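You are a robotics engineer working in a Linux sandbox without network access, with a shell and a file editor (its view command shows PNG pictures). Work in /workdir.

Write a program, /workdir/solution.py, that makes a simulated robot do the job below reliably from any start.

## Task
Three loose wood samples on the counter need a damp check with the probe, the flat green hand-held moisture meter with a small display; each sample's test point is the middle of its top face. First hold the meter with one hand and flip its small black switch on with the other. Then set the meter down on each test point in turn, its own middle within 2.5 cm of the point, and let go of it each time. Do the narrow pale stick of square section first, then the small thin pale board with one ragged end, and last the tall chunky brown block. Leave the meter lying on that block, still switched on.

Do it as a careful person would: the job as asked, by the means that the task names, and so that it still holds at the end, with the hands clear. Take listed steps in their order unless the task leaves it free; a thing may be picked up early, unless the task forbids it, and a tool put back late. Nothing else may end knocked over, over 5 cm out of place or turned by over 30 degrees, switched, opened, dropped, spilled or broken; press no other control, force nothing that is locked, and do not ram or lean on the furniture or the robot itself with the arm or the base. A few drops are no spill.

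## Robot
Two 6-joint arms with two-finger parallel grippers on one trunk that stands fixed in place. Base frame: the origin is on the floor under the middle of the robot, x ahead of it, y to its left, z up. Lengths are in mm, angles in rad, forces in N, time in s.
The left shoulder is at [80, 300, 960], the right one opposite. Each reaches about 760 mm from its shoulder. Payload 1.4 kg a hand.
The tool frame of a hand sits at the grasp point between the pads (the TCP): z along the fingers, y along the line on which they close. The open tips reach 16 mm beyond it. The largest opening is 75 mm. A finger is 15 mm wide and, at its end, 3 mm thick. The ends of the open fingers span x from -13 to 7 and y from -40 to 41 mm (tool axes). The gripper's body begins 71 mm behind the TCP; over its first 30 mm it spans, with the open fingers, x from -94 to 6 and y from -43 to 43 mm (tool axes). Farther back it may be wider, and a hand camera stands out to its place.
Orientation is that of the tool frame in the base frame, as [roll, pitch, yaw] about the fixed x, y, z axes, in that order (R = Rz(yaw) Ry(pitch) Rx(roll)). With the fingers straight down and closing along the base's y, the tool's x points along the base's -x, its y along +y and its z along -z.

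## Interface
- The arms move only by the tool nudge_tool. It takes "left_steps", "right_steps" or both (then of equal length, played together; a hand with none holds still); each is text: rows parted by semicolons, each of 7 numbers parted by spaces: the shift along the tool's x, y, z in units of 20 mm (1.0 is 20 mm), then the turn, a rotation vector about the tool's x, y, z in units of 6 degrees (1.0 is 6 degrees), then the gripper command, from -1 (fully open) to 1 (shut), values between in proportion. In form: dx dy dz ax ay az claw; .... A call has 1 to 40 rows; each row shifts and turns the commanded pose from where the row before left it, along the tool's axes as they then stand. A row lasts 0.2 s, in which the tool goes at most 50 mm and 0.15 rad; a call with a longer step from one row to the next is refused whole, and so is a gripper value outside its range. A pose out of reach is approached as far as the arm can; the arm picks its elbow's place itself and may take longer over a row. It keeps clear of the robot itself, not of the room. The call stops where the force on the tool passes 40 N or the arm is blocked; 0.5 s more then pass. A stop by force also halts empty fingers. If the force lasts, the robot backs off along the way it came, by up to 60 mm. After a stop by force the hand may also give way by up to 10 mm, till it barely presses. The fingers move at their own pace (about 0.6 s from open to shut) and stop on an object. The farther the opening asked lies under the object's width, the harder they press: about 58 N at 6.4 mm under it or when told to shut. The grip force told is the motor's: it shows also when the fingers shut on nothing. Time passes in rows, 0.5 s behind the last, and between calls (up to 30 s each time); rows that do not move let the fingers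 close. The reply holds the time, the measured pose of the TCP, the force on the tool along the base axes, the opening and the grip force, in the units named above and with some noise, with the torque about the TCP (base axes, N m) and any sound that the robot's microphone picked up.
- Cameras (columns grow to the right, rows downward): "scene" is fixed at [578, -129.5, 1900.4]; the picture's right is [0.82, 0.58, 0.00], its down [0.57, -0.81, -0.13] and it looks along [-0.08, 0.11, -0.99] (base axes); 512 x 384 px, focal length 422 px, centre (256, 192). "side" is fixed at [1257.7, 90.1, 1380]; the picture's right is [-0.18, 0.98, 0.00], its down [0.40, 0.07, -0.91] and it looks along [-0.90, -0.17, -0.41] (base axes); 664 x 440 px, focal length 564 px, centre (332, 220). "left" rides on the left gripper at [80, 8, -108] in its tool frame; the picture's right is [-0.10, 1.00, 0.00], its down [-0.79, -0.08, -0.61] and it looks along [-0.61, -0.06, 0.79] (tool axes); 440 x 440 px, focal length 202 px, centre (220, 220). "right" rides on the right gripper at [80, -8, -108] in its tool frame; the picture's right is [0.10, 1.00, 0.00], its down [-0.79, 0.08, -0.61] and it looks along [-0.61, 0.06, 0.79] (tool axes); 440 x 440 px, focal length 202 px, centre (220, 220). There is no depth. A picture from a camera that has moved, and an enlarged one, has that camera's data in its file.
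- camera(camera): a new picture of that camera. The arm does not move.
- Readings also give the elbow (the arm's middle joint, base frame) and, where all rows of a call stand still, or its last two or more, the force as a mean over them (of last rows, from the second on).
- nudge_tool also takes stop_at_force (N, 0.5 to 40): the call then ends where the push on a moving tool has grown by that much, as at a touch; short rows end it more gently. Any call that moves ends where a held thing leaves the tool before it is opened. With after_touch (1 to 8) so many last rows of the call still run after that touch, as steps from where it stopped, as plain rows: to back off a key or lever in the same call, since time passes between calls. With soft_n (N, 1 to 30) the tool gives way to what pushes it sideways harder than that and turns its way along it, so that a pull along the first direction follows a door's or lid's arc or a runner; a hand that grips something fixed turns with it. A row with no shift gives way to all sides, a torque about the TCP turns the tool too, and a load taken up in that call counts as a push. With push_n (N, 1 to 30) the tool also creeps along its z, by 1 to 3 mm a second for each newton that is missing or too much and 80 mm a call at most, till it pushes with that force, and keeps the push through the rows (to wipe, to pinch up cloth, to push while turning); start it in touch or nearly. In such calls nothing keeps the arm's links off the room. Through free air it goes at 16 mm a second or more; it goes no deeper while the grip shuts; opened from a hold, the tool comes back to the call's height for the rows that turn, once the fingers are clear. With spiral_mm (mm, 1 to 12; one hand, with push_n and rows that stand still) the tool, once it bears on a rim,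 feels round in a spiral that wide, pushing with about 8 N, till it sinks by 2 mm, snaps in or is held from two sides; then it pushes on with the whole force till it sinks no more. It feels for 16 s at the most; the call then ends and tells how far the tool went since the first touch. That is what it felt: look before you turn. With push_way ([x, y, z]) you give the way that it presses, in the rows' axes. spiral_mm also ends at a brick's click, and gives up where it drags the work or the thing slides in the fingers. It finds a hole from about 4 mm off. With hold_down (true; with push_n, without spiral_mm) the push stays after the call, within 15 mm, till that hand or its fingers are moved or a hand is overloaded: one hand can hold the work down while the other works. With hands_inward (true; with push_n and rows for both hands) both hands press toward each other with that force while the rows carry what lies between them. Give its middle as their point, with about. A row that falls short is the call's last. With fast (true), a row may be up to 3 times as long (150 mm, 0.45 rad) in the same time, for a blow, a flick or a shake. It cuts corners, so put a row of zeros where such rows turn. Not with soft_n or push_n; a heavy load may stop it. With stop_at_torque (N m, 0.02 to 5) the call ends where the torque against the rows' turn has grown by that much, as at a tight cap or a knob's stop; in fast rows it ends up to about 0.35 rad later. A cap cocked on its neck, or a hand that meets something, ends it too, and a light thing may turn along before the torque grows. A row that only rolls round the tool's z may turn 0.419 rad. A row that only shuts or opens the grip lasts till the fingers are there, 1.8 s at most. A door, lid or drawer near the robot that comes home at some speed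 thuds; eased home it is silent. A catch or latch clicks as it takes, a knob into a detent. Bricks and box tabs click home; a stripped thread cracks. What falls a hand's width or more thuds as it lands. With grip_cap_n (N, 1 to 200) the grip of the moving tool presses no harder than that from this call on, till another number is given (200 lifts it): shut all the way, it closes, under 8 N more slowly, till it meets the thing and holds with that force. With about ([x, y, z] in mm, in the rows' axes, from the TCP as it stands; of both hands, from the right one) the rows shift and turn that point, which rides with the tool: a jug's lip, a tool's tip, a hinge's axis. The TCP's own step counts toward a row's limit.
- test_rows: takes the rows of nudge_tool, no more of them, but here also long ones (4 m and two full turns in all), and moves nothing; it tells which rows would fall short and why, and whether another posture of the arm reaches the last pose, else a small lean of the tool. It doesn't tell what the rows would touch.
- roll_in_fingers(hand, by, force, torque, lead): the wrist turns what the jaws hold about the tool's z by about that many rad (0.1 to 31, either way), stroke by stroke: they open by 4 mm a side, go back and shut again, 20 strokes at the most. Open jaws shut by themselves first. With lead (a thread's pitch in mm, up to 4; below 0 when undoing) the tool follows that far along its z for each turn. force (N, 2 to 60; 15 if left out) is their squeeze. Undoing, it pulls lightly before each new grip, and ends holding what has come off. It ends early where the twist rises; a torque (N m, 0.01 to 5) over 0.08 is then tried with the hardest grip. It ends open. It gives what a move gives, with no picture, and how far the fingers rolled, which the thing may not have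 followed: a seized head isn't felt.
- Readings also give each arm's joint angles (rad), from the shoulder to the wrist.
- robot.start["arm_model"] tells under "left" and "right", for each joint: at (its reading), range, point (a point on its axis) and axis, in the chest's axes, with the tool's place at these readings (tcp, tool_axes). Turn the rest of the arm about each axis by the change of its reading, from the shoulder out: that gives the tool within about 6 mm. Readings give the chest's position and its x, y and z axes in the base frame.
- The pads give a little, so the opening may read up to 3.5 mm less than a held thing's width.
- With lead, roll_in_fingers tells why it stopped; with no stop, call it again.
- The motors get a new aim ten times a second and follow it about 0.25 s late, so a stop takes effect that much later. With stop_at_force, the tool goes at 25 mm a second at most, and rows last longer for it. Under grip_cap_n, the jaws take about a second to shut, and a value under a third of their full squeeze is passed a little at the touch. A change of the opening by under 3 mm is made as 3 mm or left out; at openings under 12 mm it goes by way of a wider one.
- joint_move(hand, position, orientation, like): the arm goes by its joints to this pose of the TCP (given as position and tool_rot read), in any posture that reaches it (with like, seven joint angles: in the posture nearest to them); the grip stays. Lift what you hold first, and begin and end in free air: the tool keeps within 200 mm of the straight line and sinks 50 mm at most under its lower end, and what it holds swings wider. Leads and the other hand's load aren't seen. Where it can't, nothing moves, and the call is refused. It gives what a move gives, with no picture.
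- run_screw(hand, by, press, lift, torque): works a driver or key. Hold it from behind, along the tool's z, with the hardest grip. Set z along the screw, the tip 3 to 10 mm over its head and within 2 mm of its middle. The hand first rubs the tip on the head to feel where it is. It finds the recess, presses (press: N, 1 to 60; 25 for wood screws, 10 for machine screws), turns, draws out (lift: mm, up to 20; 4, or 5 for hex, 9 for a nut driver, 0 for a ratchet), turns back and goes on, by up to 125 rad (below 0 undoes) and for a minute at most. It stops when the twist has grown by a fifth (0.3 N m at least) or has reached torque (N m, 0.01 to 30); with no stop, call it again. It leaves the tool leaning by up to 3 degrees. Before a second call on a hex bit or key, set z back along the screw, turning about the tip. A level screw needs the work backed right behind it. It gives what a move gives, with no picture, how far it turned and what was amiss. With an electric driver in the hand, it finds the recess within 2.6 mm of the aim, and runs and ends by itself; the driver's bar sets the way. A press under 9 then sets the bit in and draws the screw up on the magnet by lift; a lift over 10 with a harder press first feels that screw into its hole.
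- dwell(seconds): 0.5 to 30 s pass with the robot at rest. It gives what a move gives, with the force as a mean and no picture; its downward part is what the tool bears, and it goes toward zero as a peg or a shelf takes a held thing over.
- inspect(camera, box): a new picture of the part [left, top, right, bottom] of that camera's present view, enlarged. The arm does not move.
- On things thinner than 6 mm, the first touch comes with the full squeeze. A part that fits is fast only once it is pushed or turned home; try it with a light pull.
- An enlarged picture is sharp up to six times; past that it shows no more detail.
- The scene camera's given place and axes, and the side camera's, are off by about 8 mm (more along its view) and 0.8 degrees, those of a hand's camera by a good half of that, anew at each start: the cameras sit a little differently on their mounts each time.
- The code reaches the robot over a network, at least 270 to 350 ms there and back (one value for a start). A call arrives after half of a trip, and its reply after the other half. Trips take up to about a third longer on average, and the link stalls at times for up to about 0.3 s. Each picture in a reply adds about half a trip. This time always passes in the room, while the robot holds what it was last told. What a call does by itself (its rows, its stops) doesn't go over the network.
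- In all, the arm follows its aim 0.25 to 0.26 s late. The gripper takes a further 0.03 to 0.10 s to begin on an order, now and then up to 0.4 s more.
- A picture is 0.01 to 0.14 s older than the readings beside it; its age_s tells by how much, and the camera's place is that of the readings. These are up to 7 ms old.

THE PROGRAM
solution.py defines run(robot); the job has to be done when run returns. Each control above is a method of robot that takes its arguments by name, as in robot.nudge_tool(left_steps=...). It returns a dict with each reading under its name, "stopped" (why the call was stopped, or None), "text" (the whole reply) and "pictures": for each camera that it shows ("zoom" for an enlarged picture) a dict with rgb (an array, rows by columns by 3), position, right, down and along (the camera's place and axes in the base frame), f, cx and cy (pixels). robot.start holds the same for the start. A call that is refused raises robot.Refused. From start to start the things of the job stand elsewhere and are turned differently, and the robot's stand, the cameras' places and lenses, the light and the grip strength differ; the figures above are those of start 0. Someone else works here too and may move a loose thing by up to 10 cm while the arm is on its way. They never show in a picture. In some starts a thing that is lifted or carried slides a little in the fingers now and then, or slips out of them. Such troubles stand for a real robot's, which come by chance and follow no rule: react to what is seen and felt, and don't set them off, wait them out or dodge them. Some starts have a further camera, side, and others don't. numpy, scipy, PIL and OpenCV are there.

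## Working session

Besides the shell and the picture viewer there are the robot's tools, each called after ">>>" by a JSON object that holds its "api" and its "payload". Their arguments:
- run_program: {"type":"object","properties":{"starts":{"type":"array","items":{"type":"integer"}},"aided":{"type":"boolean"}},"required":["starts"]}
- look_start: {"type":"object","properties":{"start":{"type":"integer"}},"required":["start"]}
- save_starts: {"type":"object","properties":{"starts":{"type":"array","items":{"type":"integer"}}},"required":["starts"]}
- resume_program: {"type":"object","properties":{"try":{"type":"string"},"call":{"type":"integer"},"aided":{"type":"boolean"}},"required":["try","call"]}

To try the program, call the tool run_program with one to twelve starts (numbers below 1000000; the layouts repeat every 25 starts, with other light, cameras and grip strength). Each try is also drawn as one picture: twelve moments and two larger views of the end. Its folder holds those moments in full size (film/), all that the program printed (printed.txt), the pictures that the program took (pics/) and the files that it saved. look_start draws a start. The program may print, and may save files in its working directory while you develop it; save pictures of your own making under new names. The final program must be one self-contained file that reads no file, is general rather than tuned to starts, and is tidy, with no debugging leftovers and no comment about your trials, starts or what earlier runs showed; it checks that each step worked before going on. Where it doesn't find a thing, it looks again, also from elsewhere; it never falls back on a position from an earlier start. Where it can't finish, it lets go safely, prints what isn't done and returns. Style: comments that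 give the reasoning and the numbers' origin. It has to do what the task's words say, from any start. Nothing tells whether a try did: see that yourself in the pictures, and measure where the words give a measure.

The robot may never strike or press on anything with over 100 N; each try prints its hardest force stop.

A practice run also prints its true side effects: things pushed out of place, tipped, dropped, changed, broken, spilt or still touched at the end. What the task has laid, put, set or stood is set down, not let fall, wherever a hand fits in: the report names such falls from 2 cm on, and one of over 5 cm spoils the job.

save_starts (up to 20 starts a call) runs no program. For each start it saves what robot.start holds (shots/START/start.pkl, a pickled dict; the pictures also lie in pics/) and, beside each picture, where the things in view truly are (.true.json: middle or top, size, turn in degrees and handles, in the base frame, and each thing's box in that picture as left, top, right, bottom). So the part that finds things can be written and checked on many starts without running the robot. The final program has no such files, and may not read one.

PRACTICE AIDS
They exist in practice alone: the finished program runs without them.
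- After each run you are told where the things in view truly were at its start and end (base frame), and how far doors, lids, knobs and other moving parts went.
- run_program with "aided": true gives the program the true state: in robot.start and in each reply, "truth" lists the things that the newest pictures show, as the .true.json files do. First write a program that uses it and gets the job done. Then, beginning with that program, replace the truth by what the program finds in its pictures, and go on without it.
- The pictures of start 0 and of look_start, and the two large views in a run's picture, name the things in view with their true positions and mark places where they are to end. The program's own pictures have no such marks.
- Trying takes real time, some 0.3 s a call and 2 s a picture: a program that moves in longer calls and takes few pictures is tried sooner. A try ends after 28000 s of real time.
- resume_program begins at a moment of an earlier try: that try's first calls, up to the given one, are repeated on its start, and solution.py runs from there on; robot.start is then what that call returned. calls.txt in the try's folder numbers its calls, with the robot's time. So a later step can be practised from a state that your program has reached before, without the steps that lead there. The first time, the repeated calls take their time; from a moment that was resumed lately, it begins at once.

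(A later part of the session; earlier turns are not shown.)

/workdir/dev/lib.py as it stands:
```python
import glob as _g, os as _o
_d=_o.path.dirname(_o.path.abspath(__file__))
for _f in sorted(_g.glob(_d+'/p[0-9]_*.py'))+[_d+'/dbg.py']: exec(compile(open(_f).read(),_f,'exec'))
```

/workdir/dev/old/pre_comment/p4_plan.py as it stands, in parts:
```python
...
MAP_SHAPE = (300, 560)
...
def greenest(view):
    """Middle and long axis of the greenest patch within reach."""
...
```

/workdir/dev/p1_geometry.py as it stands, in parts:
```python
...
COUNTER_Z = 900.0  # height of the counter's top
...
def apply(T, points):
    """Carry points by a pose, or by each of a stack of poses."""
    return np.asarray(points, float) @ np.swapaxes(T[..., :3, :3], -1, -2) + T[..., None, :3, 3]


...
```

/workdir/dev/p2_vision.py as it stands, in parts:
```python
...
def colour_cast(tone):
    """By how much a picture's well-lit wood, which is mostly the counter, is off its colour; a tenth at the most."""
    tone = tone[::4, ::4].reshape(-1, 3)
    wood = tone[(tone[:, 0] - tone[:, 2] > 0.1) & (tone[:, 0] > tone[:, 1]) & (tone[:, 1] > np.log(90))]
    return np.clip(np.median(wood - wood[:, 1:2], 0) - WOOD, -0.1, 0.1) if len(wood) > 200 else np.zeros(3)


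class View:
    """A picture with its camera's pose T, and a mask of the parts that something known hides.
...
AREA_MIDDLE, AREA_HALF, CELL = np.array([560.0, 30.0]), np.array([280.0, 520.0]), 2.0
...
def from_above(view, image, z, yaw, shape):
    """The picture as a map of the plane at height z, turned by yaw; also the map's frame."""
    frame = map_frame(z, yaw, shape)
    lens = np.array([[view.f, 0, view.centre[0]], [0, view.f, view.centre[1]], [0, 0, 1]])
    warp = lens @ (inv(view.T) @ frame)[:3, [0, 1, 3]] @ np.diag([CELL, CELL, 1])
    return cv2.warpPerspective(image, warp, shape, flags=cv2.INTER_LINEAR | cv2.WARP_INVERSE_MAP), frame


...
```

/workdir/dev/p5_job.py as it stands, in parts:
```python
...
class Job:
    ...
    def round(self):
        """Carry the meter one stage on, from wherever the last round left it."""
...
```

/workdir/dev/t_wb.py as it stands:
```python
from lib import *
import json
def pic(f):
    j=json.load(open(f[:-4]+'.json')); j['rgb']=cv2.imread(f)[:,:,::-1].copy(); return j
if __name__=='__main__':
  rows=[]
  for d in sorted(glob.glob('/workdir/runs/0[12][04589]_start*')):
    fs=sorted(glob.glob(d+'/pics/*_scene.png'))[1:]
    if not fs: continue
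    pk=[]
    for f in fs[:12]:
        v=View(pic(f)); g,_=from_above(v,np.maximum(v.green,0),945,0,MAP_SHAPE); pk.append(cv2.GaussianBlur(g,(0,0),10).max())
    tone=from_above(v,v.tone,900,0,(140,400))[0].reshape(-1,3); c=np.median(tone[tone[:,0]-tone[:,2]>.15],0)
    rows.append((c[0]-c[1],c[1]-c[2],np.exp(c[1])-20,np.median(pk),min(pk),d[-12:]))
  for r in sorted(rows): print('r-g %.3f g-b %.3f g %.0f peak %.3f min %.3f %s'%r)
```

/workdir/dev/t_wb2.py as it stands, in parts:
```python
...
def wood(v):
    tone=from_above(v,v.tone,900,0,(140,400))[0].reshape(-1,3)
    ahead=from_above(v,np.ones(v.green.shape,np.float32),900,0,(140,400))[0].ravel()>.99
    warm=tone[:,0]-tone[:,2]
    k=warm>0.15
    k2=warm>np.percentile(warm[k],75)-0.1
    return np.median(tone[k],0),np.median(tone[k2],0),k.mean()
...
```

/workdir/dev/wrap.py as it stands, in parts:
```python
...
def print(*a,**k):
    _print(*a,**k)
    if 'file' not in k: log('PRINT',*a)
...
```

View /workdir/dev/t.png

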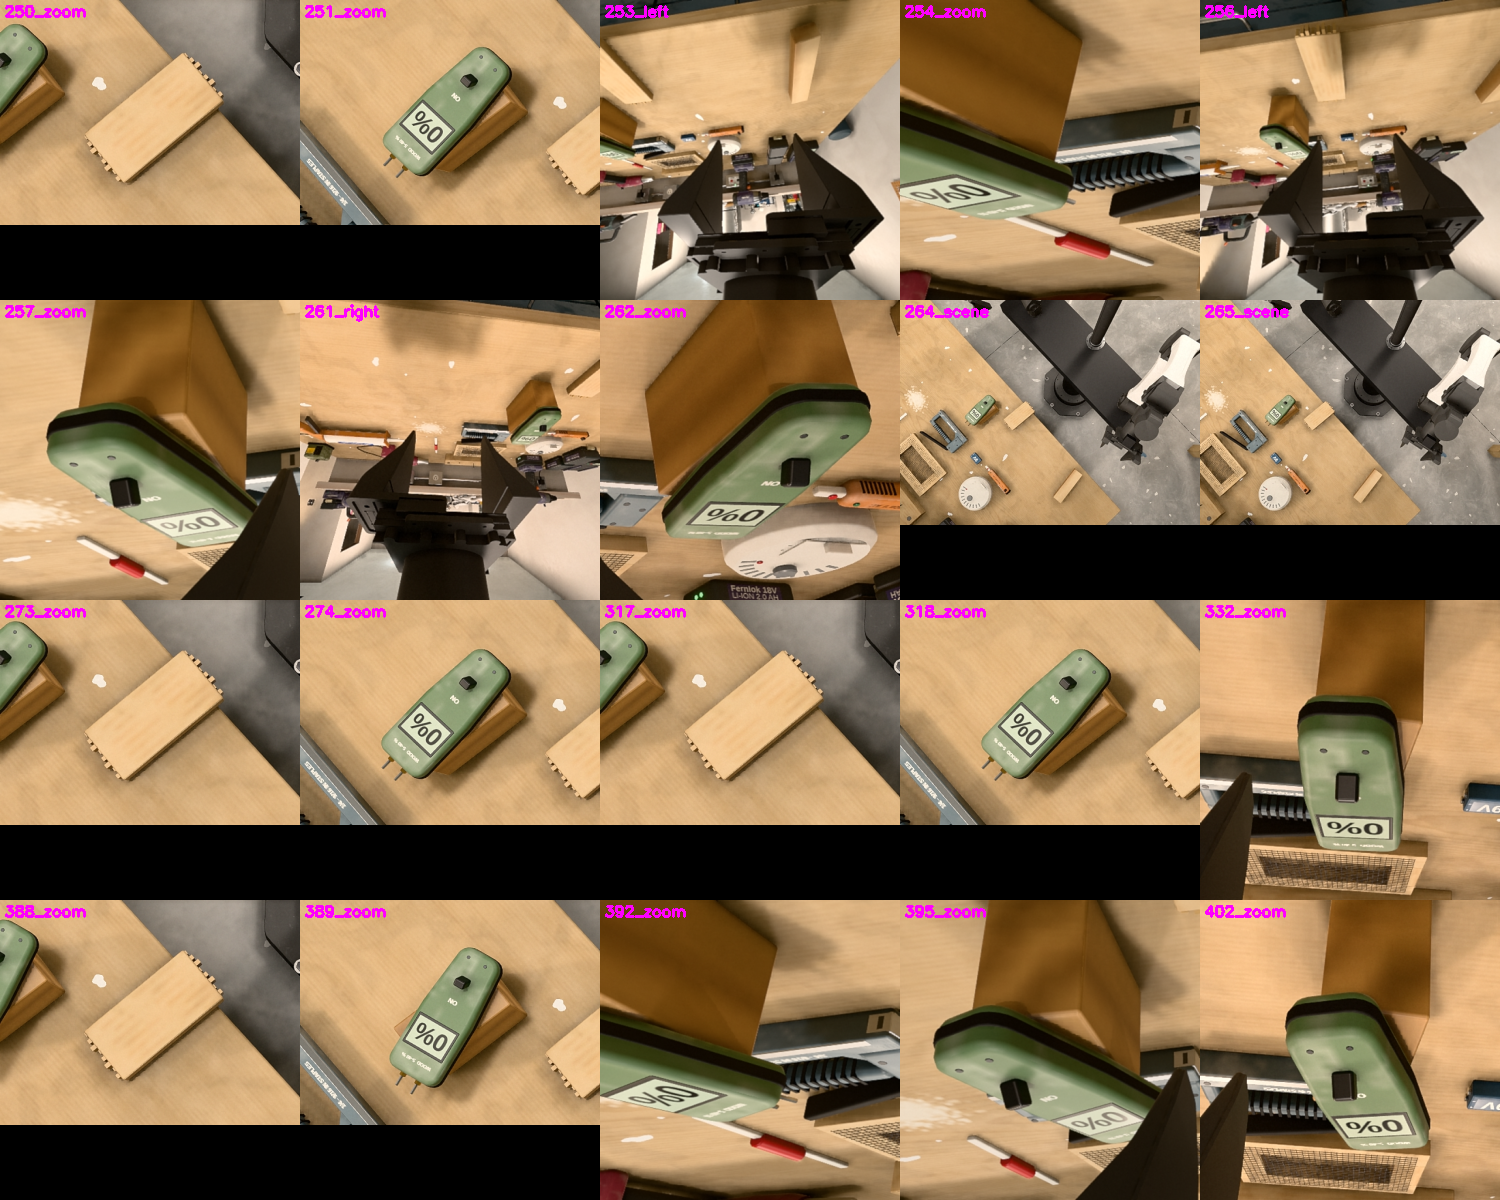

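```bash
cd /workdir/dev; cat p2_vision.py
```

```text
# ---------------------------------------------------------------- shapes
# The meter's frame sits on its underside, x toward the pins and z up. Its measures are taken from close pictures:
# a green case 130 long and 24 high, 52 wide in front and tapering to the rear, with a black seam round its waist.
def meter_ring(inset, z):
    """The case's rounded outline at height z, drawn in by `inset`."""
    rear = [(-61 + (11 - inset) * np.cos(a), 10.3 + (11 - inset) * np.sin(a), z) for a in np.linspace(np.pi, 1.65, 6)]
    front = [(49 + (9 - inset) * np.cos(a), 17 + (9 - inset) * np.sin(a), z) for a in np.linspace(np.pi / 2, 0, 6)]
    half = np.array(rear + [(-6, 26 - inset, z)] + front)
    return np.vstack([half, half[::-1] * (1, -1, 1)])


SHELL = np.vstack([meter_ring(*ring) for ring in ((0, 13.5), (0, 19), (0.7, 21.5), (2.5, 23.3), (5, 24))])
LOWER_SHELL = meter_ring(0, 4.5)  # where the green below the seam ends, seen from the side
METER_HULL = np.vstack([SHELL, meter_ring(-1, 7), meter_ring(3, 0), block_points((-50, -33), (-5, 5), (36,)),
                        block_points((73,), (-10, 10), (8, 16))])  # case, lever and pins
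DISPLAY = np.array([(5.5, -19, 24.5), (31.7, -19, 24.5), (31.7, 19, 24.5), (5.5, 19, 24.5)])
# The switch is a lever that leans 25 degrees to the rear when off and as far toward the display when on.
LEVER_PIVOT, LEVER_SHAPE, LEVER_LEAN = (-42, 0, 23), block_points((-3, 3), (-4, 4), (1, 14)), 25 * DEG
# The tip of an open finger as the hand's own camera sees it, in the tool's frame.
FINGER_OUTLINE = np.array([(-32.3, 38, -20), (-19.3, 38, 1), (-10.2, 38, 11.3), (-6, 38, 16), (5.7, 38, 16),
                           (4.7, 41.5, 15.5), (5.5, 43.5, 0), (6, 46.2, -20)])
# Length, width and height of the samples. A sample's frame is the middle of its top face: its test point.
SIZE = {"stick": (140.0, 38.0, 38.0), "board": (120.0, 60.0, 19.0), "block": (100.0, 51.0, 80.0)}


def box_corners(size, grow=0.0):
    """A sample's four top corners, then its four bottom ones."""
    x, y = size[0] / 2 + grow, size[1] / 2 + grow
    return np.array([(a * x, b * y, z) for z in (0, -size[2]) for a, b in ((1, 1), (-1, 1), (-1, -1), (1, -1))])


# ---------------------------------------------------------------- pictures
def values_at(image, pixels, outside=None):
    uv = np.asarray(pixels, np.float32)
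    border = dict(borderMode=cv2.BORDER_REPLICATE) if outside is None else dict(borderValue=(outside,) * 4)
    values = cv2.remap(image, uv.reshape(-1, uv.shape[-2], 2), None, cv2.INTER_LINEAR, **border)
    return values.reshape(uv.shape[:-1] + image.shape[2:])


WOOD = np.array([0.10, 0.0, -0.24])  # the counter's red, green and blue in neutral light, as logarithms against green


def colour_cast(tone):
    """By how much a picture's well-lit wood, which is mostly the counter, is off its colour; a tenth at the most."""
    tone = tone[::4, ::4].reshape(-1, 3)
    wood = tone[(tone[:, 0] - tone[:, 2] > 0.1) & (tone[:, 0] > tone[:, 1]) & (tone[:, 1] > np.log(90))]
    return np.clip(np.median(wood - wood[:, 1:2], 0) - WOOD, -0.1, 0.1) if len(wood) > 200 else np.zeros(3)


class View:
    """A picture with its camera's pose T, and a mask of the parts that something known hides.

    Brightness and colour cast vary, so only ratios are used: `tone` is the logarithm of the colours, and `green`
    tells by what share green exceeds both red and blue once the cast is taken out. The ..._step methods rate an edge
    between pixels outside and inside a shape; a clear edge of the right kind gives about 1.
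    """

    def __init__(self, picture, T=None):
        self.rgb = picture["rgb"]
        self.f, self.centre = picture["f"], np.array([picture["cx"], picture["cy"]]) - 0.5
        self.T = T
        if T is None:
            axes = np.array([picture[key] for key in ("right", "down", "along")]).T
            self.T = pose(picture["position"], Rotation.from_matrix(axes).as_rotvec())
        soft = cv2.GaussianBlur(self.rgb.astype(np.float32), (0, 0), 1.0)
        # The added 20 and 30 grey levels keep the grain in dark parts from counting as contrast.
        self.tone = np.log(soft + 20)
        r, g, b = cv2.split(soft / np.exp(colour_cast(self.tone), dtype=np.float32))
        self.green = (g - np.maximum(r, b)) / (g + 30)
        self.hidden = np.zeros(g.shape, np.uint8)

    def local(self, points):
        return (np.asarray(points, float) - self.T[:3, 3]) @ self.T[:3, :3]

    def project(self, points):
        c = self.local(points)
        return self.centre + self.f * c[..., :2] / np.maximum(c[..., 2:], 5.0)

    def on_plane(self, pixels, z):
        """Where the lines of sight through these pixels meet the level plane at height z."""
        d = (np.asarray(pixels, float) - self.centre) / self.f
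        rays = np.concatenate([d, np.ones_like(d[..., :1])], -1) @ self.T[:3, :3].T
        return self.T[:3, 3] + rays * (z - self.T[2, 3]) / rays[..., 2:]

    def per_mm(self, T):
        """Pixels to the millimetre at a pose's distance."""
        return self.f / max(self.local(T[:3, 3])[2], 50)

    def behind(self, points, margin=0):
        """Mask of what lies behind the hull of these points, and `margin` mm around it."""
        ring = cv2.convexHull(np.round(self.project(points)).astype(np.int32))
        mask = cv2.fillConvexPoly(np.zeros_like(self.hidden), ring, 255)
        return cv2.polylines(mask, [ring], True, 255, 1 + int(2 * margin * self.per_mm(pose(np.mean(points, 0)))))

    def hide(self, points, margin=0):
        self.hidden |= self.behind(points, margin)

    def free(self, pixels):
        return values_at(self.hidden, pixels, 255) == 0

    def green_step(self, outer, inner):
        # The case is at least a tenth greener than grey. Wood is less green than grey, so the outer side is held to
        # a third of the inner one, or the edge between wood and a black finger would pass for the case's.
        low, high = (np.clip(values_at(self.green, px), -0.03, 0.10) for px in (outer, inner))
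        return (high - np.maximum(low, -high / 3)) / 0.10

    def bright_step(self, outer, inner):
        # 0.7 in tone is a factor of two in brightness.
        return (values_at(self.tone, inner) - values_at(self.tone, outer)).mean(-1) / 0.7

    def dark_step(self, outer, inner):
        # In the red channel the fingers are dark against both wood and floor.
        return (values_at(self.tone, outer) - values_at(self.tone, inner))[..., 0] / 0.7

    def faint_step(self, outer, inner):
        # Pale wood on a pale counter may differ either way and by little: a step of 14 % counts half. Averaging
        # along the edge quiets the grain.
        step = uniform_filter1d(values_at(self.tone, outer) - values_at(self.tone, inner), 3, axis=0)
        size = norm(step, axis=-1)
        return size / (size + 0.14)


# ---------------------------------------------------------------- edges of the shapes
# An `edges(view, T)` function yields, for each edge that shows when the shape stands at T: points on it (in the
# shape's frame), their outward normals in the picture, and the kind of step that is to be seen there.
def along(view, T, line, closed=False):
    """Points every 5 px along a line of a shape, with their normals in the picture."""
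    line = np.vstack([line, line[:1]]) if closed else line
    steps = np.diff(view.project(apply(T, line)), axis=0)
    length = norm(steps, axis=1) + 1e-6
    marks = np.r_[0, np.cumsum(np.minimum(length, 2000))]
    s = np.arange(2.5, marks[-1], 5)
    k = np.searchsorted(marks, s, "right") - 1
    share = (s - marks[k]) / np.diff(marks)[k]
    return line[k] + share[:, None] * np.diff(line, axis=0)[k], steps[k, ::-1] * (1, -1) / length[k, None]


def outline(view, T, vertices):
    order = cv2.convexHull(view.project(apply(T, vertices)).astype(np.float32), returnPoints=False)[:, 0]
    return along(view, T, vertices[order], closed=True)


def meter_edges(view, T):
    """The green case and the pale display, which tells front from rear."""
    yield (*outline(view, T, SHELL), view.green_step)
    # From less than 15 degrees above its plane (7 from the side) the display is a sliver behind its own frame.
    eye = apply(inv(T), [view.T[:3, 3]])[0] - DISPLAY.mean(0)
    if eye[2] > np.hypot(0.27 * eye[0], 0.12 * eye[1]):
        yield (*outline(view, T, DISPLAY), view.bright_step)


def side_edges(finger):
    """The meter seen from the side, behind a finger of the hand that holds it (its points in the meter's frame).

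    That finger's place in the picture is as unsure as the meter's, so its mask moves with the shape.
    """
    def edges(view, T):
        hull = cv2.convexHull(view.project(apply(T, finger)).astype(np.float32))
        whole, outward = outline(view, T, np.vstack([SHELL, LOWER_SHELL]))
        low = whole[:, 2] < 7
        for points, normals, contrast in (*meter_edges(view, T), (whole[low], outward[low], view.green_step)):
            pixels = view.project(apply(T, points))
            free = np.array([cv2.pointPolygonTest(hull, tuple(px), True) < -3 for px in pixels], bool)
            yield points[free], normals[free], contrast
    return edges


def finger_edges(view, T):
    yield (*along(view, T, FINGER_OUTLINE), view.dark_step)
    yield (*along(view, T, FINGER_OUTLINE[::-1] * (1, -1, 1)), view.dark_step)


def box_edges(size):
    """A sample's top edges, and the feet and uprights of the faces that are turned to the camera."""
    size = np.array(size) - 1  # the edges are slightly rounded
    corners = box_corners(size)

    def edges(view, T):
        eye = apply(inv(T), [view.T[:3, 3]])[0]
        faces = [eye[1] > size[1] / 2, eye[0] < -size[0] / 2, eye[1] < -size[1] / 2, eye[0] > size[0] / 2]
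        for i in range(4):
            j = (i + 1) % 4
            for a, b, seen in ((i, j, True), (i + 4, j + 4, faces[i]), (i, i + 4, faces[i] or faces[i - 1])):
                if seen:
                    yield (*along(view, T, corners[[a, b]]), view.faint_step)
    return edges


# ---------------------------------------------------------------- fitting shapes to pictures
def search(view, T, edges, span, count):
    """The `count` best poses that shifting the shape across the picture by up to `span` mm gives."""
    per_mm = view.per_mm(T)
    stride = max(1.5 * per_mm, 1.5)
    n = int(span * per_mm / stride)
    shifts = stride * np.mgrid[-n:n + 1, -n:n + 1].reshape(2, -1).T
    score = np.zeros(len(shifts))
    for points, normals, contrast in edges(view, T):
        if len(points):
            px, off = view.project(apply(T, points))[:, None] + shifts, stride * normals[:, None]
            # A hidden point scores as chance would, so that the mask neither draws nor repels the shape.
            score += np.where(view.free(px), np.clip(contrast(px + off, px - off), 0, 1), 0.25).sum(0)
    peaks = np.flatnonzero(score == maximum_filter(score.reshape(2 * n + 1, -1), 5).ravel())
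    return [shifted(T, view.T[:3, :2] @ shifts[k] / per_mm) for k in peaks[np.argsort(-score[peaks])[:count]]]


def find_steps(view, T, edges, reach):
    """For each visible edge point, the best step within `reach` px across the edge, and how strong it is."""
    found = []
    offsets = np.arange(-np.ceil(reach) - 2, np.ceil(reach) + 2.5)
    for points, normals, contrast in edges(view, T):
        px = view.project(apply(T, points))
        keep = view.free(px + 2 * normals) & view.free(px - 2 * normals) if len(px) else []
        if not np.any(keep):
            continue
        points, normals, px = points[keep], normals[keep], px[keep]
        across = px[:, None] + offsets[:, None] * normals[:, None]
        step = contrast(across + 1.25 * normals[:, None], across - 1.25 * normals[:, None])
        k = 2 + (step * np.exp(-0.5 * (offsets / reach) ** 2))[:, 2:-2].argmax(1)
        # The centroid of the five values round the peak places the step to a fraction of a pixel.
        near = np.maximum(np.take_along_axis(step, k[:, None] + np.arange(-2, 3), 1), 1e-3)
        offset = offsets[k] + near ** 4 @ np.arange(-2, 3) / (near ** 4).sum(1)
        found.append((points, normals, px + offset[:, None] * normals, np.clip(near[:, 2] / 0.5, 0, 1)))
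    return [np.concatenate(part) for part in zip(*found)]


def fit(view, T, edges, guess, doubt):
    """Pull the shape's edges onto the picture's by least squares, with a reach that narrows from 6 mm to 1 mm.

    `doubt` tells how far the pose may lie from `guess` along and about its own axes; it holds the ways that the
    picture leaves open.
    """
    per_mm = view.per_mm(T)
    prior = 1 / np.square(doubt)
    for reach in (6, 4, 3, 2, 1.5, 1):
        reach = max(reach * per_mm, 2.5)
        steps = find_steps(view, T, edges, reach)
        if not steps:
            return T
        points, normals, seen, strength = steps
        scale = max(reach / 3, 1.0)
        for _ in range(3):
            c = view.local(apply(T, points))
            miss = ((seen - view.project(apply(T, points))) * normals).sum(1)
            pull = view.f / c[:, 2:] * np.c_[normals, -(normals * c[:, :2]).sum(1) / c[:, 2]]
            pull = pull @ view.T[:3, :3].T @ T[:3, :3]
            J = np.c_[pull, np.cross(points, pull)]
            # Stray steps fade out; neighbours err alike, so eight points count as one measurement.
            weight = strength / (1 + (miss / scale) ** 2) ** 2 / (8 * scale ** 2)
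            off = inv(guess) @ T
            d = np.linalg.solve(J.T @ (J * weight[:, None]) + np.diag(prior),
                                J.T @ (weight * miss) - prior * np.r_[off[:3, 3], rotvec(off)])
            T = T @ pose(d[:3], d[3:])
    return T


def agreement(view, T, edges, all_round):
    """Share of the visible edge points whose strongest step nearby is the shape's own.

    Chance gives about 0.2 and a clear view of the right thing 0.7 to 0.9. With `all_round`, that part of the result
    is the share in the worst direction: a box that has slid along its long edges then fails for lack of its ends.
    """
    within = max(1.5, 0.7 * view.per_mm(T))
    steps = find_steps(view, T, edges, 5 * within)
    if not steps:
        return 0.0
    points, normals, seen, strength = steps
    miss = ((seen - view.project(apply(T, points))) * normals).sum(1)
    hits = strength * (np.abs(miss) < within)
    worst_way = eigvalsh(normals.T @ (normals * hits[:, None]), normals.T @ normals + 3 * np.eye(2))[0]
    return (1 - all_round) * hits.sum() / (len(hits) + 10) + all_round * worst_way


def best_of(fits):
    """Of several (pose, agreement) pairs, the one that agrees best."""
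    return max(fits, key=lambda found: found[1])


def locate(view, guess, edges, span, doubt, all_round=0.0):
    """Pose of a shape within `span` mm of the guess, and its agreement with the picture."""
    def fitted(start):
        T = fit(view, start, edges, guess, doubt)
        return T, agreement(view, T, edges, all_round)

    if not span:
        return fitted(guess)
    # The distance is unsure too, so the search also starts some percent nearer and farther, then again from its best.
    ray, best = guess[:3, 3] - view.T[:3, 3], (guess, 0.0)
    for scales, span, count in (((-0.06, 0, 0.06), span, 2), ((-0.07, -0.03, 0.03, 0.07), min(span, 12), 1)):
        starts = [T for k in scales for T in search(view, shifted(best[0], k * ray), edges, span, count)]
        best = best_of([best] + [fitted(T) for T in starts])
    return best


def locate_sample(view, guess, name, span, doubt):
    return locate(view, guess, box_edges(SIZE[name]), span, doubt, all_round=0.6)


def shown(view, T, edges):
    """For each edge of a shape, the share that is neither hidden nor outside the picture."""
    shares = [view.free(view.project(apply(T, points))).mean() for points, _, _ in edges(view, T) if len(points)]
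    return np.array(shares or [0])


def shows_digits(view, T):
    """Whether the display is lit: it is blank when off, and thin dark strokes cover two fifths of it when on."""
    x, y = np.mgrid[7.5:30:0.5, -17:17.1:0.5]
    px = view.project(apply(T, np.dstack([x, y, 0 * x + DISPLAY[0, 2]])))
    strokes = cv2.morphologyEx(values_at(view.tone, px).mean(-1), cv2.MORPH_BLACKHAT, np.ones((13, 13)))
    return view.free(px).mean() > 0.9 and (strokes[6:-6, 6:-6] > 0.2).mean() > 0.2


def lever_lean(view, T):
    """How much darker it is where only a lever at "on" would stand than where only one at "off" would."""
    masks = []
    for lean in (-LEVER_LEAN, LEVER_LEAN):
        corners = view.project(apply(T @ pose(LEVER_PIVOT, (0, lean, 0)), LEVER_SHAPE))
        if not view.free(corners).all():
            return 0.0
        hull = cv2.convexHull(np.round(corners).astype(np.int32))
        masks.append(cv2.fillConvexPoly(np.zeros_like(view.hidden), hull, 1) > 0)
    off, on = masks
    places = off & ~on, on & ~off
    return view.tone[places[0]].mean() - view.tone[places[1]].mean() if all(p.any() for p in places) else 0.0


# ---------------------------------------------------------------- the counter from above
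# The stretch of the counter that the arms can reach, with a margin; maps of it have cells of 2 mm.
AREA_MIDDLE, AREA_HALF, CELL = np.array([560.0, 30.0]), np.array([280.0, 520.0]), 2.0
MAP_SHAPE = (300, 560)


def map_frame(z, yaw, shape):
    """Pose of the first cell of a map that is centred on that stretch."""
    return flat(*AREA_MIDDLE, z, yaw) @ pose((-CELL * (shape[0] - 1) / 2, -CELL * (shape[1] - 1) / 2, 0))


def from_above(view, image, z, yaw, shape):
    """The picture as a map of the plane at height z, turned by yaw; also the map's frame."""
    frame = map_frame(z, yaw, shape)
    lens = np.array([[view.f, 0, view.centre[0]], [0, view.f, view.centre[1]], [0, 0, 1]])
    warp = lens @ (inv(view.T) @ frame)[:3, [0, 1, 3]] @ np.diag([CELL, CELL, 1])
    return cv2.warpPerspective(image, warp, shape, flags=cv2.INTER_LINEAR | cv2.WARP_INVERSE_MAP), frame


def largest_patch(mask):
    """Pixels of the largest connected patch, or None."""
    mask = cv2.morphologyEx(mask.astype(np.uint8), cv2.MORPH_OPEN, np.ones((3, 3)))
    count, labels, stats, _ = cv2.connectedComponentsWithStats(mask)
    return cv2.findNonZero((labels == 1 + stats[1:, 4].argmax()).astype(np.uint8)) if count > 1 else None


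def green_covered(view, T):
    """Share of the picture's largest green patch that a meter at T covers. Edges alone may fit a mere part of it."""
    patch = largest_patch((view.green > 0.05) & (view.hidden == 0))
    if patch is None:
        return 1.0
    columns, rows = patch.reshape(-1, 2).T
    return (view.behind(apply(T, METER_HULL), 3)[rows, columns] > 0).mean()


def against_counter(view):
    """How much lighter, redder and yellower than the bare counter nearby each pixel is."""
    tone = from_above(view, view.tone, COUNTER_Z, 0, (140, 400))[0].reshape(-1, 3)
    counter = np.median(tone[tone[:, 0] - tone[:, 2] > 0.15], 0)  # wood is warm; the floor and the robot are not
    mix = np.float32([(1 / 3, 1, 0), (1 / 3, -1, 1), (1 / 3, 0, -1)])
    off = (view.tone - counter) @ mix
    # The light falls unevenly, so the counter's own colour is taken anew over some 70 mm round each pixel.
    for limit in (0.25, 0.1):
        bare = np.all(np.abs(off) < (limit, 0.035, 0.08), -1).astype(np.float32)[..., None]
        spread = 70 * view.per_mm(pose((*AREA_MIDDLE, COUNTER_Z)))
        mean = cv2.GaussianBlur(np.dstack([off * bare, bare]), (0, 0), spread)
        off = off - mean[..., :3] / (mean[..., 3:] + 0.02)
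    return off


def box_candidates(view, name, count=3):
    """Likely poses of a sample: rectangles of its size and colour, at its top's height, with a step on each side."""
    light, red, yellow = cv2.split(against_counter(view))
    if name == "block":  # brown: some percent redder than the counter, but neither orange nor dark like the tools
        like = np.clip((red - 0.015) / 0.04, 0, 1) * (red < 0.22) * np.clip((light + 0.4) / 0.2, 0, 1)
    else:  # pale: some percent lighter than the counter, and of its hue
        like = np.clip((light - 0.01) / 0.06, 0, 1) * (np.abs(red) < 0.07) * (np.abs(yellow) < 0.11)
    layers = np.dstack([light, 3 * red, yellow, like]).astype(np.float32)
    long, wide = (int(round(s / CELL)) for s in SIZE[name][:2])
    found = []
    for yaw in np.arange(0, np.pi, 5 * DEG):
        image, frame = from_above(view, layers, COUNTER_Z + SIZE[name][2], yaw, (560, 560))
        score = cv2.blur(image[..., 3], (long - 2, wide - 2)) ** 3
        for axis, window, half in ((0, (long * 4 // 5, 1), wide // 2), (1, (1, wide * 4 // 5), long // 2)):
            line = cv2.blur(image[..., :3], window)
            step = cv2.transform((np.roll(line, 1, axis) - np.roll(line, -1, axis)) ** 2, np.ones((1, 3))) ** 0.5
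            step = cv2.dilate(step / (step + 0.04), np.ones((3, 3)))
            score *= np.roll(step, half, axis) * np.roll(step, -half, axis)
        rows, columns = np.nonzero((score == cv2.dilate(score, np.ones((15, 15)))) & (score > 0.005))
        found += [(score[r, c], frame @ pose((CELL * c, CELL * r, 0))) for r, c in zip(rows, columns)]
    best = []
    for _, T in sorted(found, key=lambda f: -f[0]):
        if np.all(np.abs(T[:2, 3] - AREA_MIDDLE) < AREA_HALF) and all(norm((T - B)[:2, 3]) > 25 for B in best):
            best.append(T)
    return best[:count]


def greenest(view):
    """Middle and long axis of the greenest patch within reach, or None; nothing but the meter is green there."""
    # Its top lies 24 to 104 mm over the counter; any height between is near enough for a first guess.
    green, frame = from_above(view, np.maximum(view.green, 0), COUNTER_Z + 45, 0, MAP_SHAPE)
    _, peak, _, (column, row) = cv2.minMaxLoc(cv2.GaussianBlur(green, (0, 0), 20 / CELL))
    near = cv2.circle(np.zeros(green.shape, np.uint8), (column, row), int(110 / CELL), 1, -1)
    patch = largest_patch(near & (green > 0.6 * peak))
    if peak < 0.04 or patch is None:
        return None
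    (column, row), sides, degrees = cv2.minAreaRect(patch)
    return frame @ flat(CELL * column, CELL * row, -22, (degrees + 90 * (sides[0] < sides[1])) * DEG)
```

```bash
cd /workdir/dev; cat > t_g.py <<'E'
from t_wb import *
import sys
for f in sys.argv[1:]:
    v=View(pic(f))
    green, frame = from_above(v, np.maximum(v.green, 0), COUNTER_Z + 45, 0, MAP_SHAPE)
    _, peak, _, (column, row) = cv2.minMaxLoc(cv2.GaussianBlur(green, (0, 0), 20 / CELL))
    print(f[-28:], 'peak %.3f'%peak, apply(frame,[(2*column,2*row,0)]).round(), 'cast',colour_cast(v.tone).round(3), greenest(v) is not None)
E
python3 t_g.py /workdir/runs/025_start206/pics/*_scene.png; sed -n '/^class Counter/,/^class Route/p' p4_plan.py | head -190
```

```text
_start206/pics/000_scene.png peak 0.025 [[455. 161. 945.]] cast [-0.03  0.    0.1 ] False
_start206/pics/011_scene.png peak 0.033 [[455. 161. 945.]] cast [-0.01  0.    0.1 ] False
_start206/pics/020_scene.png peak 0.032 [[455. 161. 945.]] cast [-0.01  0.    0.1 ] False
_start206/pics/021_scene.png peak 0.034 [[455. 161. 945.]] cast [-0.01  0.    0.1 ] False
_start206/pics/121_scene.png peak 0.051 [[461. 381. 945.]] cast [-0.01  0.    0.1 ] True
_start206/pics/126_scene.png peak 0.050 [[461. 381. 945.]] cast [-0.01  0.    0.1 ] True
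_start206/pics/182_scene.png peak 0.030 [[397.  35. 945.]] cast [-0.01  0.    0.1 ] False
_start206/pics/193_scene.png peak 0.030 [[395.  35. 945.]] cast [-0.01  0.    0.1 ] False
_start206/pics/195_scene.png peak 0.032 [[397.  35. 945.]] cast [-0.01  0.    0.1 ] False
_start206/pics/248_scene.png peak 0.038 [[519. -85. 945.]] cast [-0.02  0.    0.1 ] False
_start206/pics/264_scene.png peak 0.036 [[519. -85. 945.]] cast [-0.02  0.    0.1 ] False
_start206/pics/265_scene.png peak 0.037 [[517. -85. 945.]] cast [-0.02  0.    0.1 ] False
_start206/pics/271_scene.png peak 0.037 [[517. -85. 945.]] cast [-0.02  0.    0.1 ] False
_start206/pics/287_scene.png peak 0.039 [[519. -85. 945.]] cast [-0.01  0.    0.1 ] False
_start206/pics/288_scene.png peak 0.037 [[519. -85. 945.]] cast [-0.02  0.    0.1 ] False
_start206/pics/293_scene.png peak 0.038 [[517. -85. 945.]] cast [-0.01  0.    0.1 ] False
_start206/pics/309_scene.png peak 0.037 [[517. -85. 945.]] cast [-0.02  0.    0.1 ] False
_start206/pics/310_scene.png peak 0.037 [[519. -85. 945.]] cast [-0.02  0.    0.1 ] False
_start206/pics/315_scene.png peak 0.037 [[519. -85. 945.]] cast [-0.02  0.    0.1 ] False
_start206/pics/334_scene.png peak 0.038 [[517. -85. 945.]] cast [-0.02  0.    0.1 ] False
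_start206/pics/335_scene.png peak 0.038 [[519. -85. 945.]] cast [-0.01  0.    0.1 ] False
_start206/pics/386_scene.png peak 0.038 [[519. -87. 945.]] cast [-0.01  0.    0.1 ] False
_start206/pics/405_scene.png peak 0.036 [[519. -87. 945.]] cast [-0.02  0.    0.1 ] False
_start206/pics/406_scene.png peak 0.038 [[519. -87. 945.]] cast [-0.01  0.    0.1 ] False
class Counter:
    """Where the samples and the meter were last seen, and maps of the distance from the edge and from other things.

    `meter` is None while a hand holds it. `under` names the sample on which it lies level, and `lit` tells whether it
    is on (None where the picture leaves that open). An `eye` is a function that takes a new picture, as Hand.look.
    """

    def __init__(self):
        self.samples, self.meter, self.under, self.lit = {}, None, None, None
        self.from_edge = self.from_clutter = np.full(MAP_SHAPE[::-1], 200.0)
        self.front = 0.0  # x of the edge that faces the robot

    def fit_sample(self, eye, name, guess, span=10):
        """The sample's pose near the guess, its agreement, and the share of its edges that is in sight."""
        view = eye([guess[:3, 3]], 95 + span)
        if self.meter is not None:
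            view.hide(apply(self.meter, METER_HULL), 2)
        T, agree = locate_sample(view, guess, name, span, (span, span, 25, 0.025, 0.025, 0.06))
        points = np.vstack([points for points, _, _ in box_edges(SIZE[name])(view, guess)])
        return at_level(view, T, guess[2, 3]), agree, view.free(view.project(apply(guess, points))).mean()

    def has_left(self, eye, name):
        """Whether enough of a sample's place is in sight to tell that it is no longer there."""
        _, agree, in_sight = self.fit_sample(eye, name, self.samples[name])
        # The less of it shows, the less the sample itself agrees.
        return in_sight > 0.4 and agree < 0.28 + 0.2 * in_sight

    def find_sample(self, eye, whole, name):
        """Look where the sample last was, then everywhere. One that the meter covers too much to be fitted stays."""
        known = self.samples.get(name)
        covered = (known is not None and self.meter is not None
                   and box_gap(apply(self.meter, UNDERSIDE), known, SIZE[name]).min() < 3)

        def guesses():
            if known is not None:
                yield known, 10
            if not covered:
                # Seen at a slant, the two pale samples can pass for each other.
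                others = [T for other, T in self.samples.items() if other != name]
                for T in box_candidates(whole, name):
                    if all(norm((T - other)[:2, 3]) > 45 for other in others):
                        yield T, 10
                if known is not None:
                    yield known, 45

        for guess, span in guesses():
            T, agree, in_sight = self.fit_sample(eye, name, guess, span)
            if agree > 0.5 and (in_sight > 0.6 or covered):
                self.samples[name] = T
                return True
        return covered

    def resting(self, T):
        """The pose in which a meter at T's place and heading comes to rest on the counter and the samples.

        That is the plane which clears all that lies under it and is lowest at the meter's middle; after a slip the
        meter may well lean on a sample.
        """
        level = T = flat(*T[:3, 3], yaw_of(T))
        for _ in range(2):
            points = apply(T, UNDERSIDE)
            ground = np.full(len(points), COUNTER_Z)
            for name, top in self.samples.items():
                over = np.all(np.abs(apply(inv(top), points)[:, :2]) < np.array(SIZE[name][:2]) / 2 - 2, axis=1)
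                ground[over] = np.maximum(ground[over], top[2, 3])
            plane = np.c_[np.ones(len(points)), UNDERSIDE[:, :2]]
            bounds = [(0, None), (-0.7, 0.7), (-0.7, 0.7)]
            z, nose_up, left_up = linprog((1, MIDDLE_X, 0), -plane, -ground, bounds=bounds).x
            pitch = np.arcsin(nose_up)
            T = (shifted(level, (0, 0, z - level[2, 3])) @ pose(turn=(0, -pitch, 0))
                 @ pose(turn=(np.arcsin(left_up / np.cos(pitch)), 0, 0)))
        return T

    def laid(self, view, T):
        """Slide a fitted meter along the line of sight until it rests on something."""
        top = view.project(apply(T, [(0, 0, 22)])[0])
        for _ in range(3):
            T = self.resting(T)
            seen = apply(T, [(0, 0, 22)])[0]
            T = shifted(T, view.on_plane(top, seen[2]) - seen)
        return T

    def find_meter(self, eye, whole):
        """Fit the meter, both ways round, to the greenest patch; see whether it is on and what it lies on."""
        middle = greenest(whole)
        if middle is None:
            return False
        view = eye([middle[:3, 3]], 105)
        fits = []
        for turn in (0, np.pi):
            guess = middle @ flat(0, 0, 0, turn) @ pose((7, 0, 0))
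            for _ in range(2):
                fits.append(locate(view, self.laid(view, guess), meter_edges, 12, (10, 10, 20, 0.08, 0.08, 0.1)))
                guess = fits[-1][0]
        T, agree = best_of(fits)
        if agree < 0.45:
            return False
        # Glare can blank a lit display, so only the lever proves "off"; it is small and needs a close fit to be read.
        lean = lever_lean(view, T) if agree > 0.8 else 0
        self.lit = True if lean > 0.3 or shows_digits(view, T) else False if lean < -0.15 else None
        self.meter = self.laid(view, T)
        level = self.meter[2, 2] > 0.999
        self.under = next((name for name, top in self.samples.items()
                           if level and abs(top[2, 3] - self.meter[2, 3]) < 2), None)
        return True

    def search(self, eye, wanted):
        """Look for the wanted things through this eye; returns those that it did not find."""
        whole = eye()
        return [name for name in wanted
                if not (self.find_meter(eye, whole) if name == "meter" else self.find_sample(eye, whole, name))]

    def map_free_room(self, whole):
        """The top is the hull of what looks like wood; all else on it, bar small white flecks, is in the way."""
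        light, red, yellow = cv2.split(against_counter(whole))
        wood = ((np.abs(red) < 0.09) & (yellow > -0.1) & (light > -0.6)).astype(np.uint8)
        white = (light > 0) & (wood == 0) & (np.abs(red) < 0.2)
        flecks = white & (cv2.morphologyEx(white.astype(np.uint8), cv2.MORPH_OPEN, np.ones((15, 15))) == 0)
        if self.meter is not None:
            whole.hide(apply(self.meter, METER_HULL), 6)
        for name, T in self.samples.items():
            whole.hide(apply(T, box_corners(SIZE[name], 10)))
        top = np.zeros(MAP_SHAPE[::-1], np.uint8)
        bare = from_above(whole, wood, COUNTER_Z, 0, MAP_SHAPE)[0]
        cv2.fillConvexPoly(top, cv2.convexHull(largest_patch(bare)), 1)
        things = ((wood == 0) & ~flecks & (whole.hidden == 0)).astype(np.uint8)
        things = from_above(whole, things, COUNTER_Z + 10, 0, MAP_SHAPE)[0]
        things = cv2.morphologyEx(things & cv2.erode(top, np.ones((15, 15))), cv2.MORPH_OPEN, np.ones((4, 4)))
        self.front = MAP_CORNER[0] + CELL * top.any(0).argmax()
        self.from_edge = CELL * cv2.distanceTransform(top, cv2.DIST_L2, 5)
        self.from_clutter = CELL * np.minimum(cv2.distanceTransform(1 - things, cv2.DIST_L2, 5), 200)

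    @staticmethod
    def lookup(chart, points):
        cells = np.round((points[..., :2] - MAP_CORNER) / CELL).astype(int)
        return chart[np.clip(cells[..., 1], 0, chart.shape[0] - 1), np.clip(cells[..., 0], 0, chart.shape[1] - 1)]

    def gaps(self, points, but=None):
        """For each set of points, its distance from the clutter and the samples, `but` for one."""
        gap = np.hypot(self.lookup(self.from_clutter, points), np.maximum(points[..., 2] - CLUTTER_Z, 0)) + 3
        for name, T in self.samples.items():
            if name != but:
                gap = np.minimum(gap, box_gap(points, T, SIZE[name]))
        return gap.min(-1)

    def room(self, points):
        """As gaps, with the counter's top counted too."""
        return np.minimum(self.gaps(points), points[..., 2].min(-1) - COUNTER_Z)


# ---------------------------------------------------------------- planning
def grip_pose(x, tilt):
    """Pose of the tool in the meter's frame: across its sides at x, the tips' lowest corner 3 mm over its foot."""
    return pose((x, 0, 3 + 16 * np.cos(tilt) + 5.7 * np.sin(tilt))) @ tilted(tilt)


# The grips on offer. Tilting the hand and gripping toward the rear both add reach. But far from its middle the
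# meter's weight twists it in the pads, the more readily where the rear tapers, and tilted beyond 40 degrees the
# camera sees it nearly end-on.
GRIP_X, GRIP_TILT = (a.ravel() for a in np.meshgrid([20, 5, -10, -25, -42], np.arange(10, 66, 5) * DEG))
GRIPS = np.array([grip_pose(x, tilt) for x, tilt in zip(GRIP_X, GRIP_TILT)])
GRIP_COST = (np.where(GRIP_X < -5, 3, 1.5) * ((GRIP_X + 5) / 40) ** 2 + 0.3 * (GRIP_TILT - 25 * DEG) ** 2
             + np.maximum(GRIP_TILT / DEG - 40, 0) ** 2 / 100)
HOVER = 35.0  # from this high over their grip, the fingers clear the 24 mm case
CLOSE = 14.0  # from this high on, the hand must come straight down
STOPOVER = 2.0  # cost of one more setting down and picking up; a margin that will only just do costs twice that
HOPELESS = 1000.0


def pinch(room, plenty, least):
    """Cost of a margin: nothing where there is plenty, 4 at the least that will do, rising steeply below."""
    return 4 * (np.maximum(plenty - room, 0) / (plenty - least)) ** 3


def flip_room(x, tilt):
    """Gap between the two hands as the switch is flipped: a linear fit to their shapes, for grips ahead of it."""
    return np.where(x > -3, 43 + 0.42 * np.minimum(x, 12) - 0.92 * tilt / DEG, 0)


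FLIP_COST = np.where(flip_room(GRIP_X, GRIP_TILT) > 12, pinch(flip_room(GRIP_X, GRIP_TILT), 26, 12), np.inf)


def grip_of(held):
    """Place along the meter, height and tilt of the tool, from the meter's pose in the hand."""
    grip = inv(held)
    return grip[0, 3], grip[2, 3], np.arctan2(grip[0, 2], -grip[2, 2])


def squared(held):
    """The pads centre the meter and square it up; as a rule it only slides and swings in the plane between them."""
```

```bash
cd /workdir/dev; cat > t_g2.py <<'E'
from t_wb import *
import sys
rows=[]
for d in sorted(glob.glob('/workdir/runs/02[0-9]_start*')+glob.glob('/workdir/runs/01[0-9]_start*')):
    n=d.split('start')[-1]
    if any(r[-1]==n for r in rows): continue
    f=d+'/pics/000_scene.png'
    fs=sorted(glob.glob(d+'/pics/*_scene.png'))[1:2]
    if not fs: continue
    v=View(pic(fs[0]))
    green, frame = from_above(v, np.maximum(v.green, 0), COUNTER_Z + 45, 0, MAP_SHAPE)
    bl=cv2.GaussianBlur(green, (0, 0), 20 / CELL)
    _, peak, _, (column, row) = cv2.minMaxLoc(bl)
    b2=bl.copy(); cv2.circle(b2,(column,row),55,0,-1)
    rgb=from_above(v,v.rgb,COUNTER_Z+45,0,MAP_SHAPE)[0]
    m=(cv2.circle(np.zeros(green.shape,np.uint8),(column,row),40,1,-1)>0)&(green>.8*peak)
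    tone=v.tone[::4,::4].reshape(-1,3); wood = tone[(tone[:, 0] - tone[:, 2] > 0.1) & (tone[:, 0] > tone[:, 1]) & (tone[:, 1] > np.log(90))]
    w=np.median(wood - wood[:, 1:2], 0)
    rows.append((peak,b2.max(),np.median(green[m]),*np.median(rgb[m],0),w[0],w[2],np.exp(np.median(wood[:,1]))-20,n))
print(len(rows))
for r in sorted(rows)[:12]+sorted(rows)[-4:]: print('peak %.3f second %.3f green %.3f rgb %d %d %d  wood r %.3f b %.3f g %d %s'%r)
print('second max',sorted([round(float(r[1]),3) for r in rows])[-8:])
E
python3 t_g2.py
```

```text
68
peak 0.033 second 0.023 green 0.058 rgb 135 149 112  wood r 0.087 b -0.129 g 158 206
peak 0.085 second 0.028 green 0.108 rgb 110 134 117  wood r 0.098 b -0.208 g 149 201
peak 0.086 second 0.012 green 0.120 rgb 140 163 133  wood r 0.131 b -0.266 g 175 12
peak 0.086 second 0.011 green 0.119 rgb 169 193 160  wood r 0.143 b -0.247 g 202 161
peak 0.089 second 0.018 green 0.118 rgb 170 203 180  wood r 0.095 b -0.187 g 212 200
peak 0.089 second 0.032 green 0.120 rgb 130 167 149  wood r 0.063 b -0.180 g 182 8
peak 0.089 second 0.021 green 0.117 rgb 109 136 115  wood r 0.089 b -0.230 g 151 126
peak 0.090 second 0.020 green 0.116 rgb 157 185 154  wood r 0.111 b -0.241 g 199 25
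peak 0.091 second 0.019 green 0.117 rgb 157 182 151  wood r 0.128 b -0.244 g 189 16
peak 0.092 second 0.014 green 0.123 rgb 121 144 117  wood r 0.115 b -0.257 g 155 165
peak 0.092 second 0.016 green 0.104 rgb 135 144 113  wood r 0.207 b -0.278 g 154 108
peak 0.093 second 0.017 green 0.120 rgb 132 153 127  wood r 0.143 b -0.234 g 158 14
peak 0.113 second 0.019 green 0.140 rgb 126 152 118  wood r 0.130 b -0.262 g 169 106
peak 0.113 second 0.029 green 0.140 rgb 130 163 129  wood r 0.096 b -0.242 g 185 100
peak 0.114 second 0.022 green 0.138 rgb 116 143 116  wood r 0.111 b -0.215 g 170 170
peak 0.115 second 0.023 green 0.141 rgb 122 152 120  wood r 0.103 b -0.239 g 172 205
second max [0.038, 0.038, 0.04, 0.043, 0.045, 0.045, 0.047, 0.049]
```

```bash
cd /workdir/dev; cat > t_g3.py <<'E'
from t_wb import *
import sys,pickle
from multiprocessing import Pool
def tone_of(f):
    rgb=cv2.imread(f)[:,:,::-1].astype(np.float32)
    return np.log(cv2.GaussianBlur(rgb,(0,0),1.0)+20)[::4,::4].reshape(-1,3)
for n in ('025_start206','025_start201','020_start108'):
    t=tone_of(sorted(glob.glob(f'/workdir/runs/{n}/pics/*_scene.png'))[1]); t=t[t[:,1]>np.log(90)]
    print(n,np.histogram(t[:,0]-t[:,2],np.arange(-.15,.75,.05))[0])
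print(np.arange(-.15,.75,.05).round(2))
import os; print(os.cpu_count())
E
python3 t_g3.py; ls /workdir/runs | awk -F_ '{print $1}' | uniq -c | tr '\n' ' '; ls /workdir/shots | tr '\n' ' '; ls /workdir/runs/024_start169 /workdir/runs/024_start169/pics | head -20
```

```text
025_start206 [   2   11   33   24  205 4391  709   64   58   57   51  174 1232 2853  408   72   57]
025_start201 [ 374 2658  219  325  279  128   89  181 1951 2690  397  154  101   16   10   10   10]
020_start108 [   1   36   30   24  151 3287  303   57   49   43   49  192 2502 2904  360   70   42]
[-0.15 -0.1  -0.05  0.    0.05  0.1   0.15  0.2   0.25  0.3   0.35  0.4   0.45  0.5   0.55  0.6   0.65  0.7 ]
2
      1 003       1 004       1 005      12 006       1 007       2 008       1 009       1 010       1 011       3 012       8 013       8 014      10 015       1 016       1 017      10 018      10 019      10 020       3 021       5 022      10 023      10 024      10 025 0 1 10 11 12 13 14 15 16 17 18 19 2 20 21 22 23 24 3 4 5 6 7 8 9 /workdir/runs/024_start169:
calls.txt
film
film.png
log.txt
moves.pkl
pics
pics.pkl
printed.txt
solution.py

/workdir/runs/024_start169/pics:
000_left.json
000_left.png
000_right.json
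000_right.png
000_scene.json
000_scene.png
000_side.json
000_side.png
```

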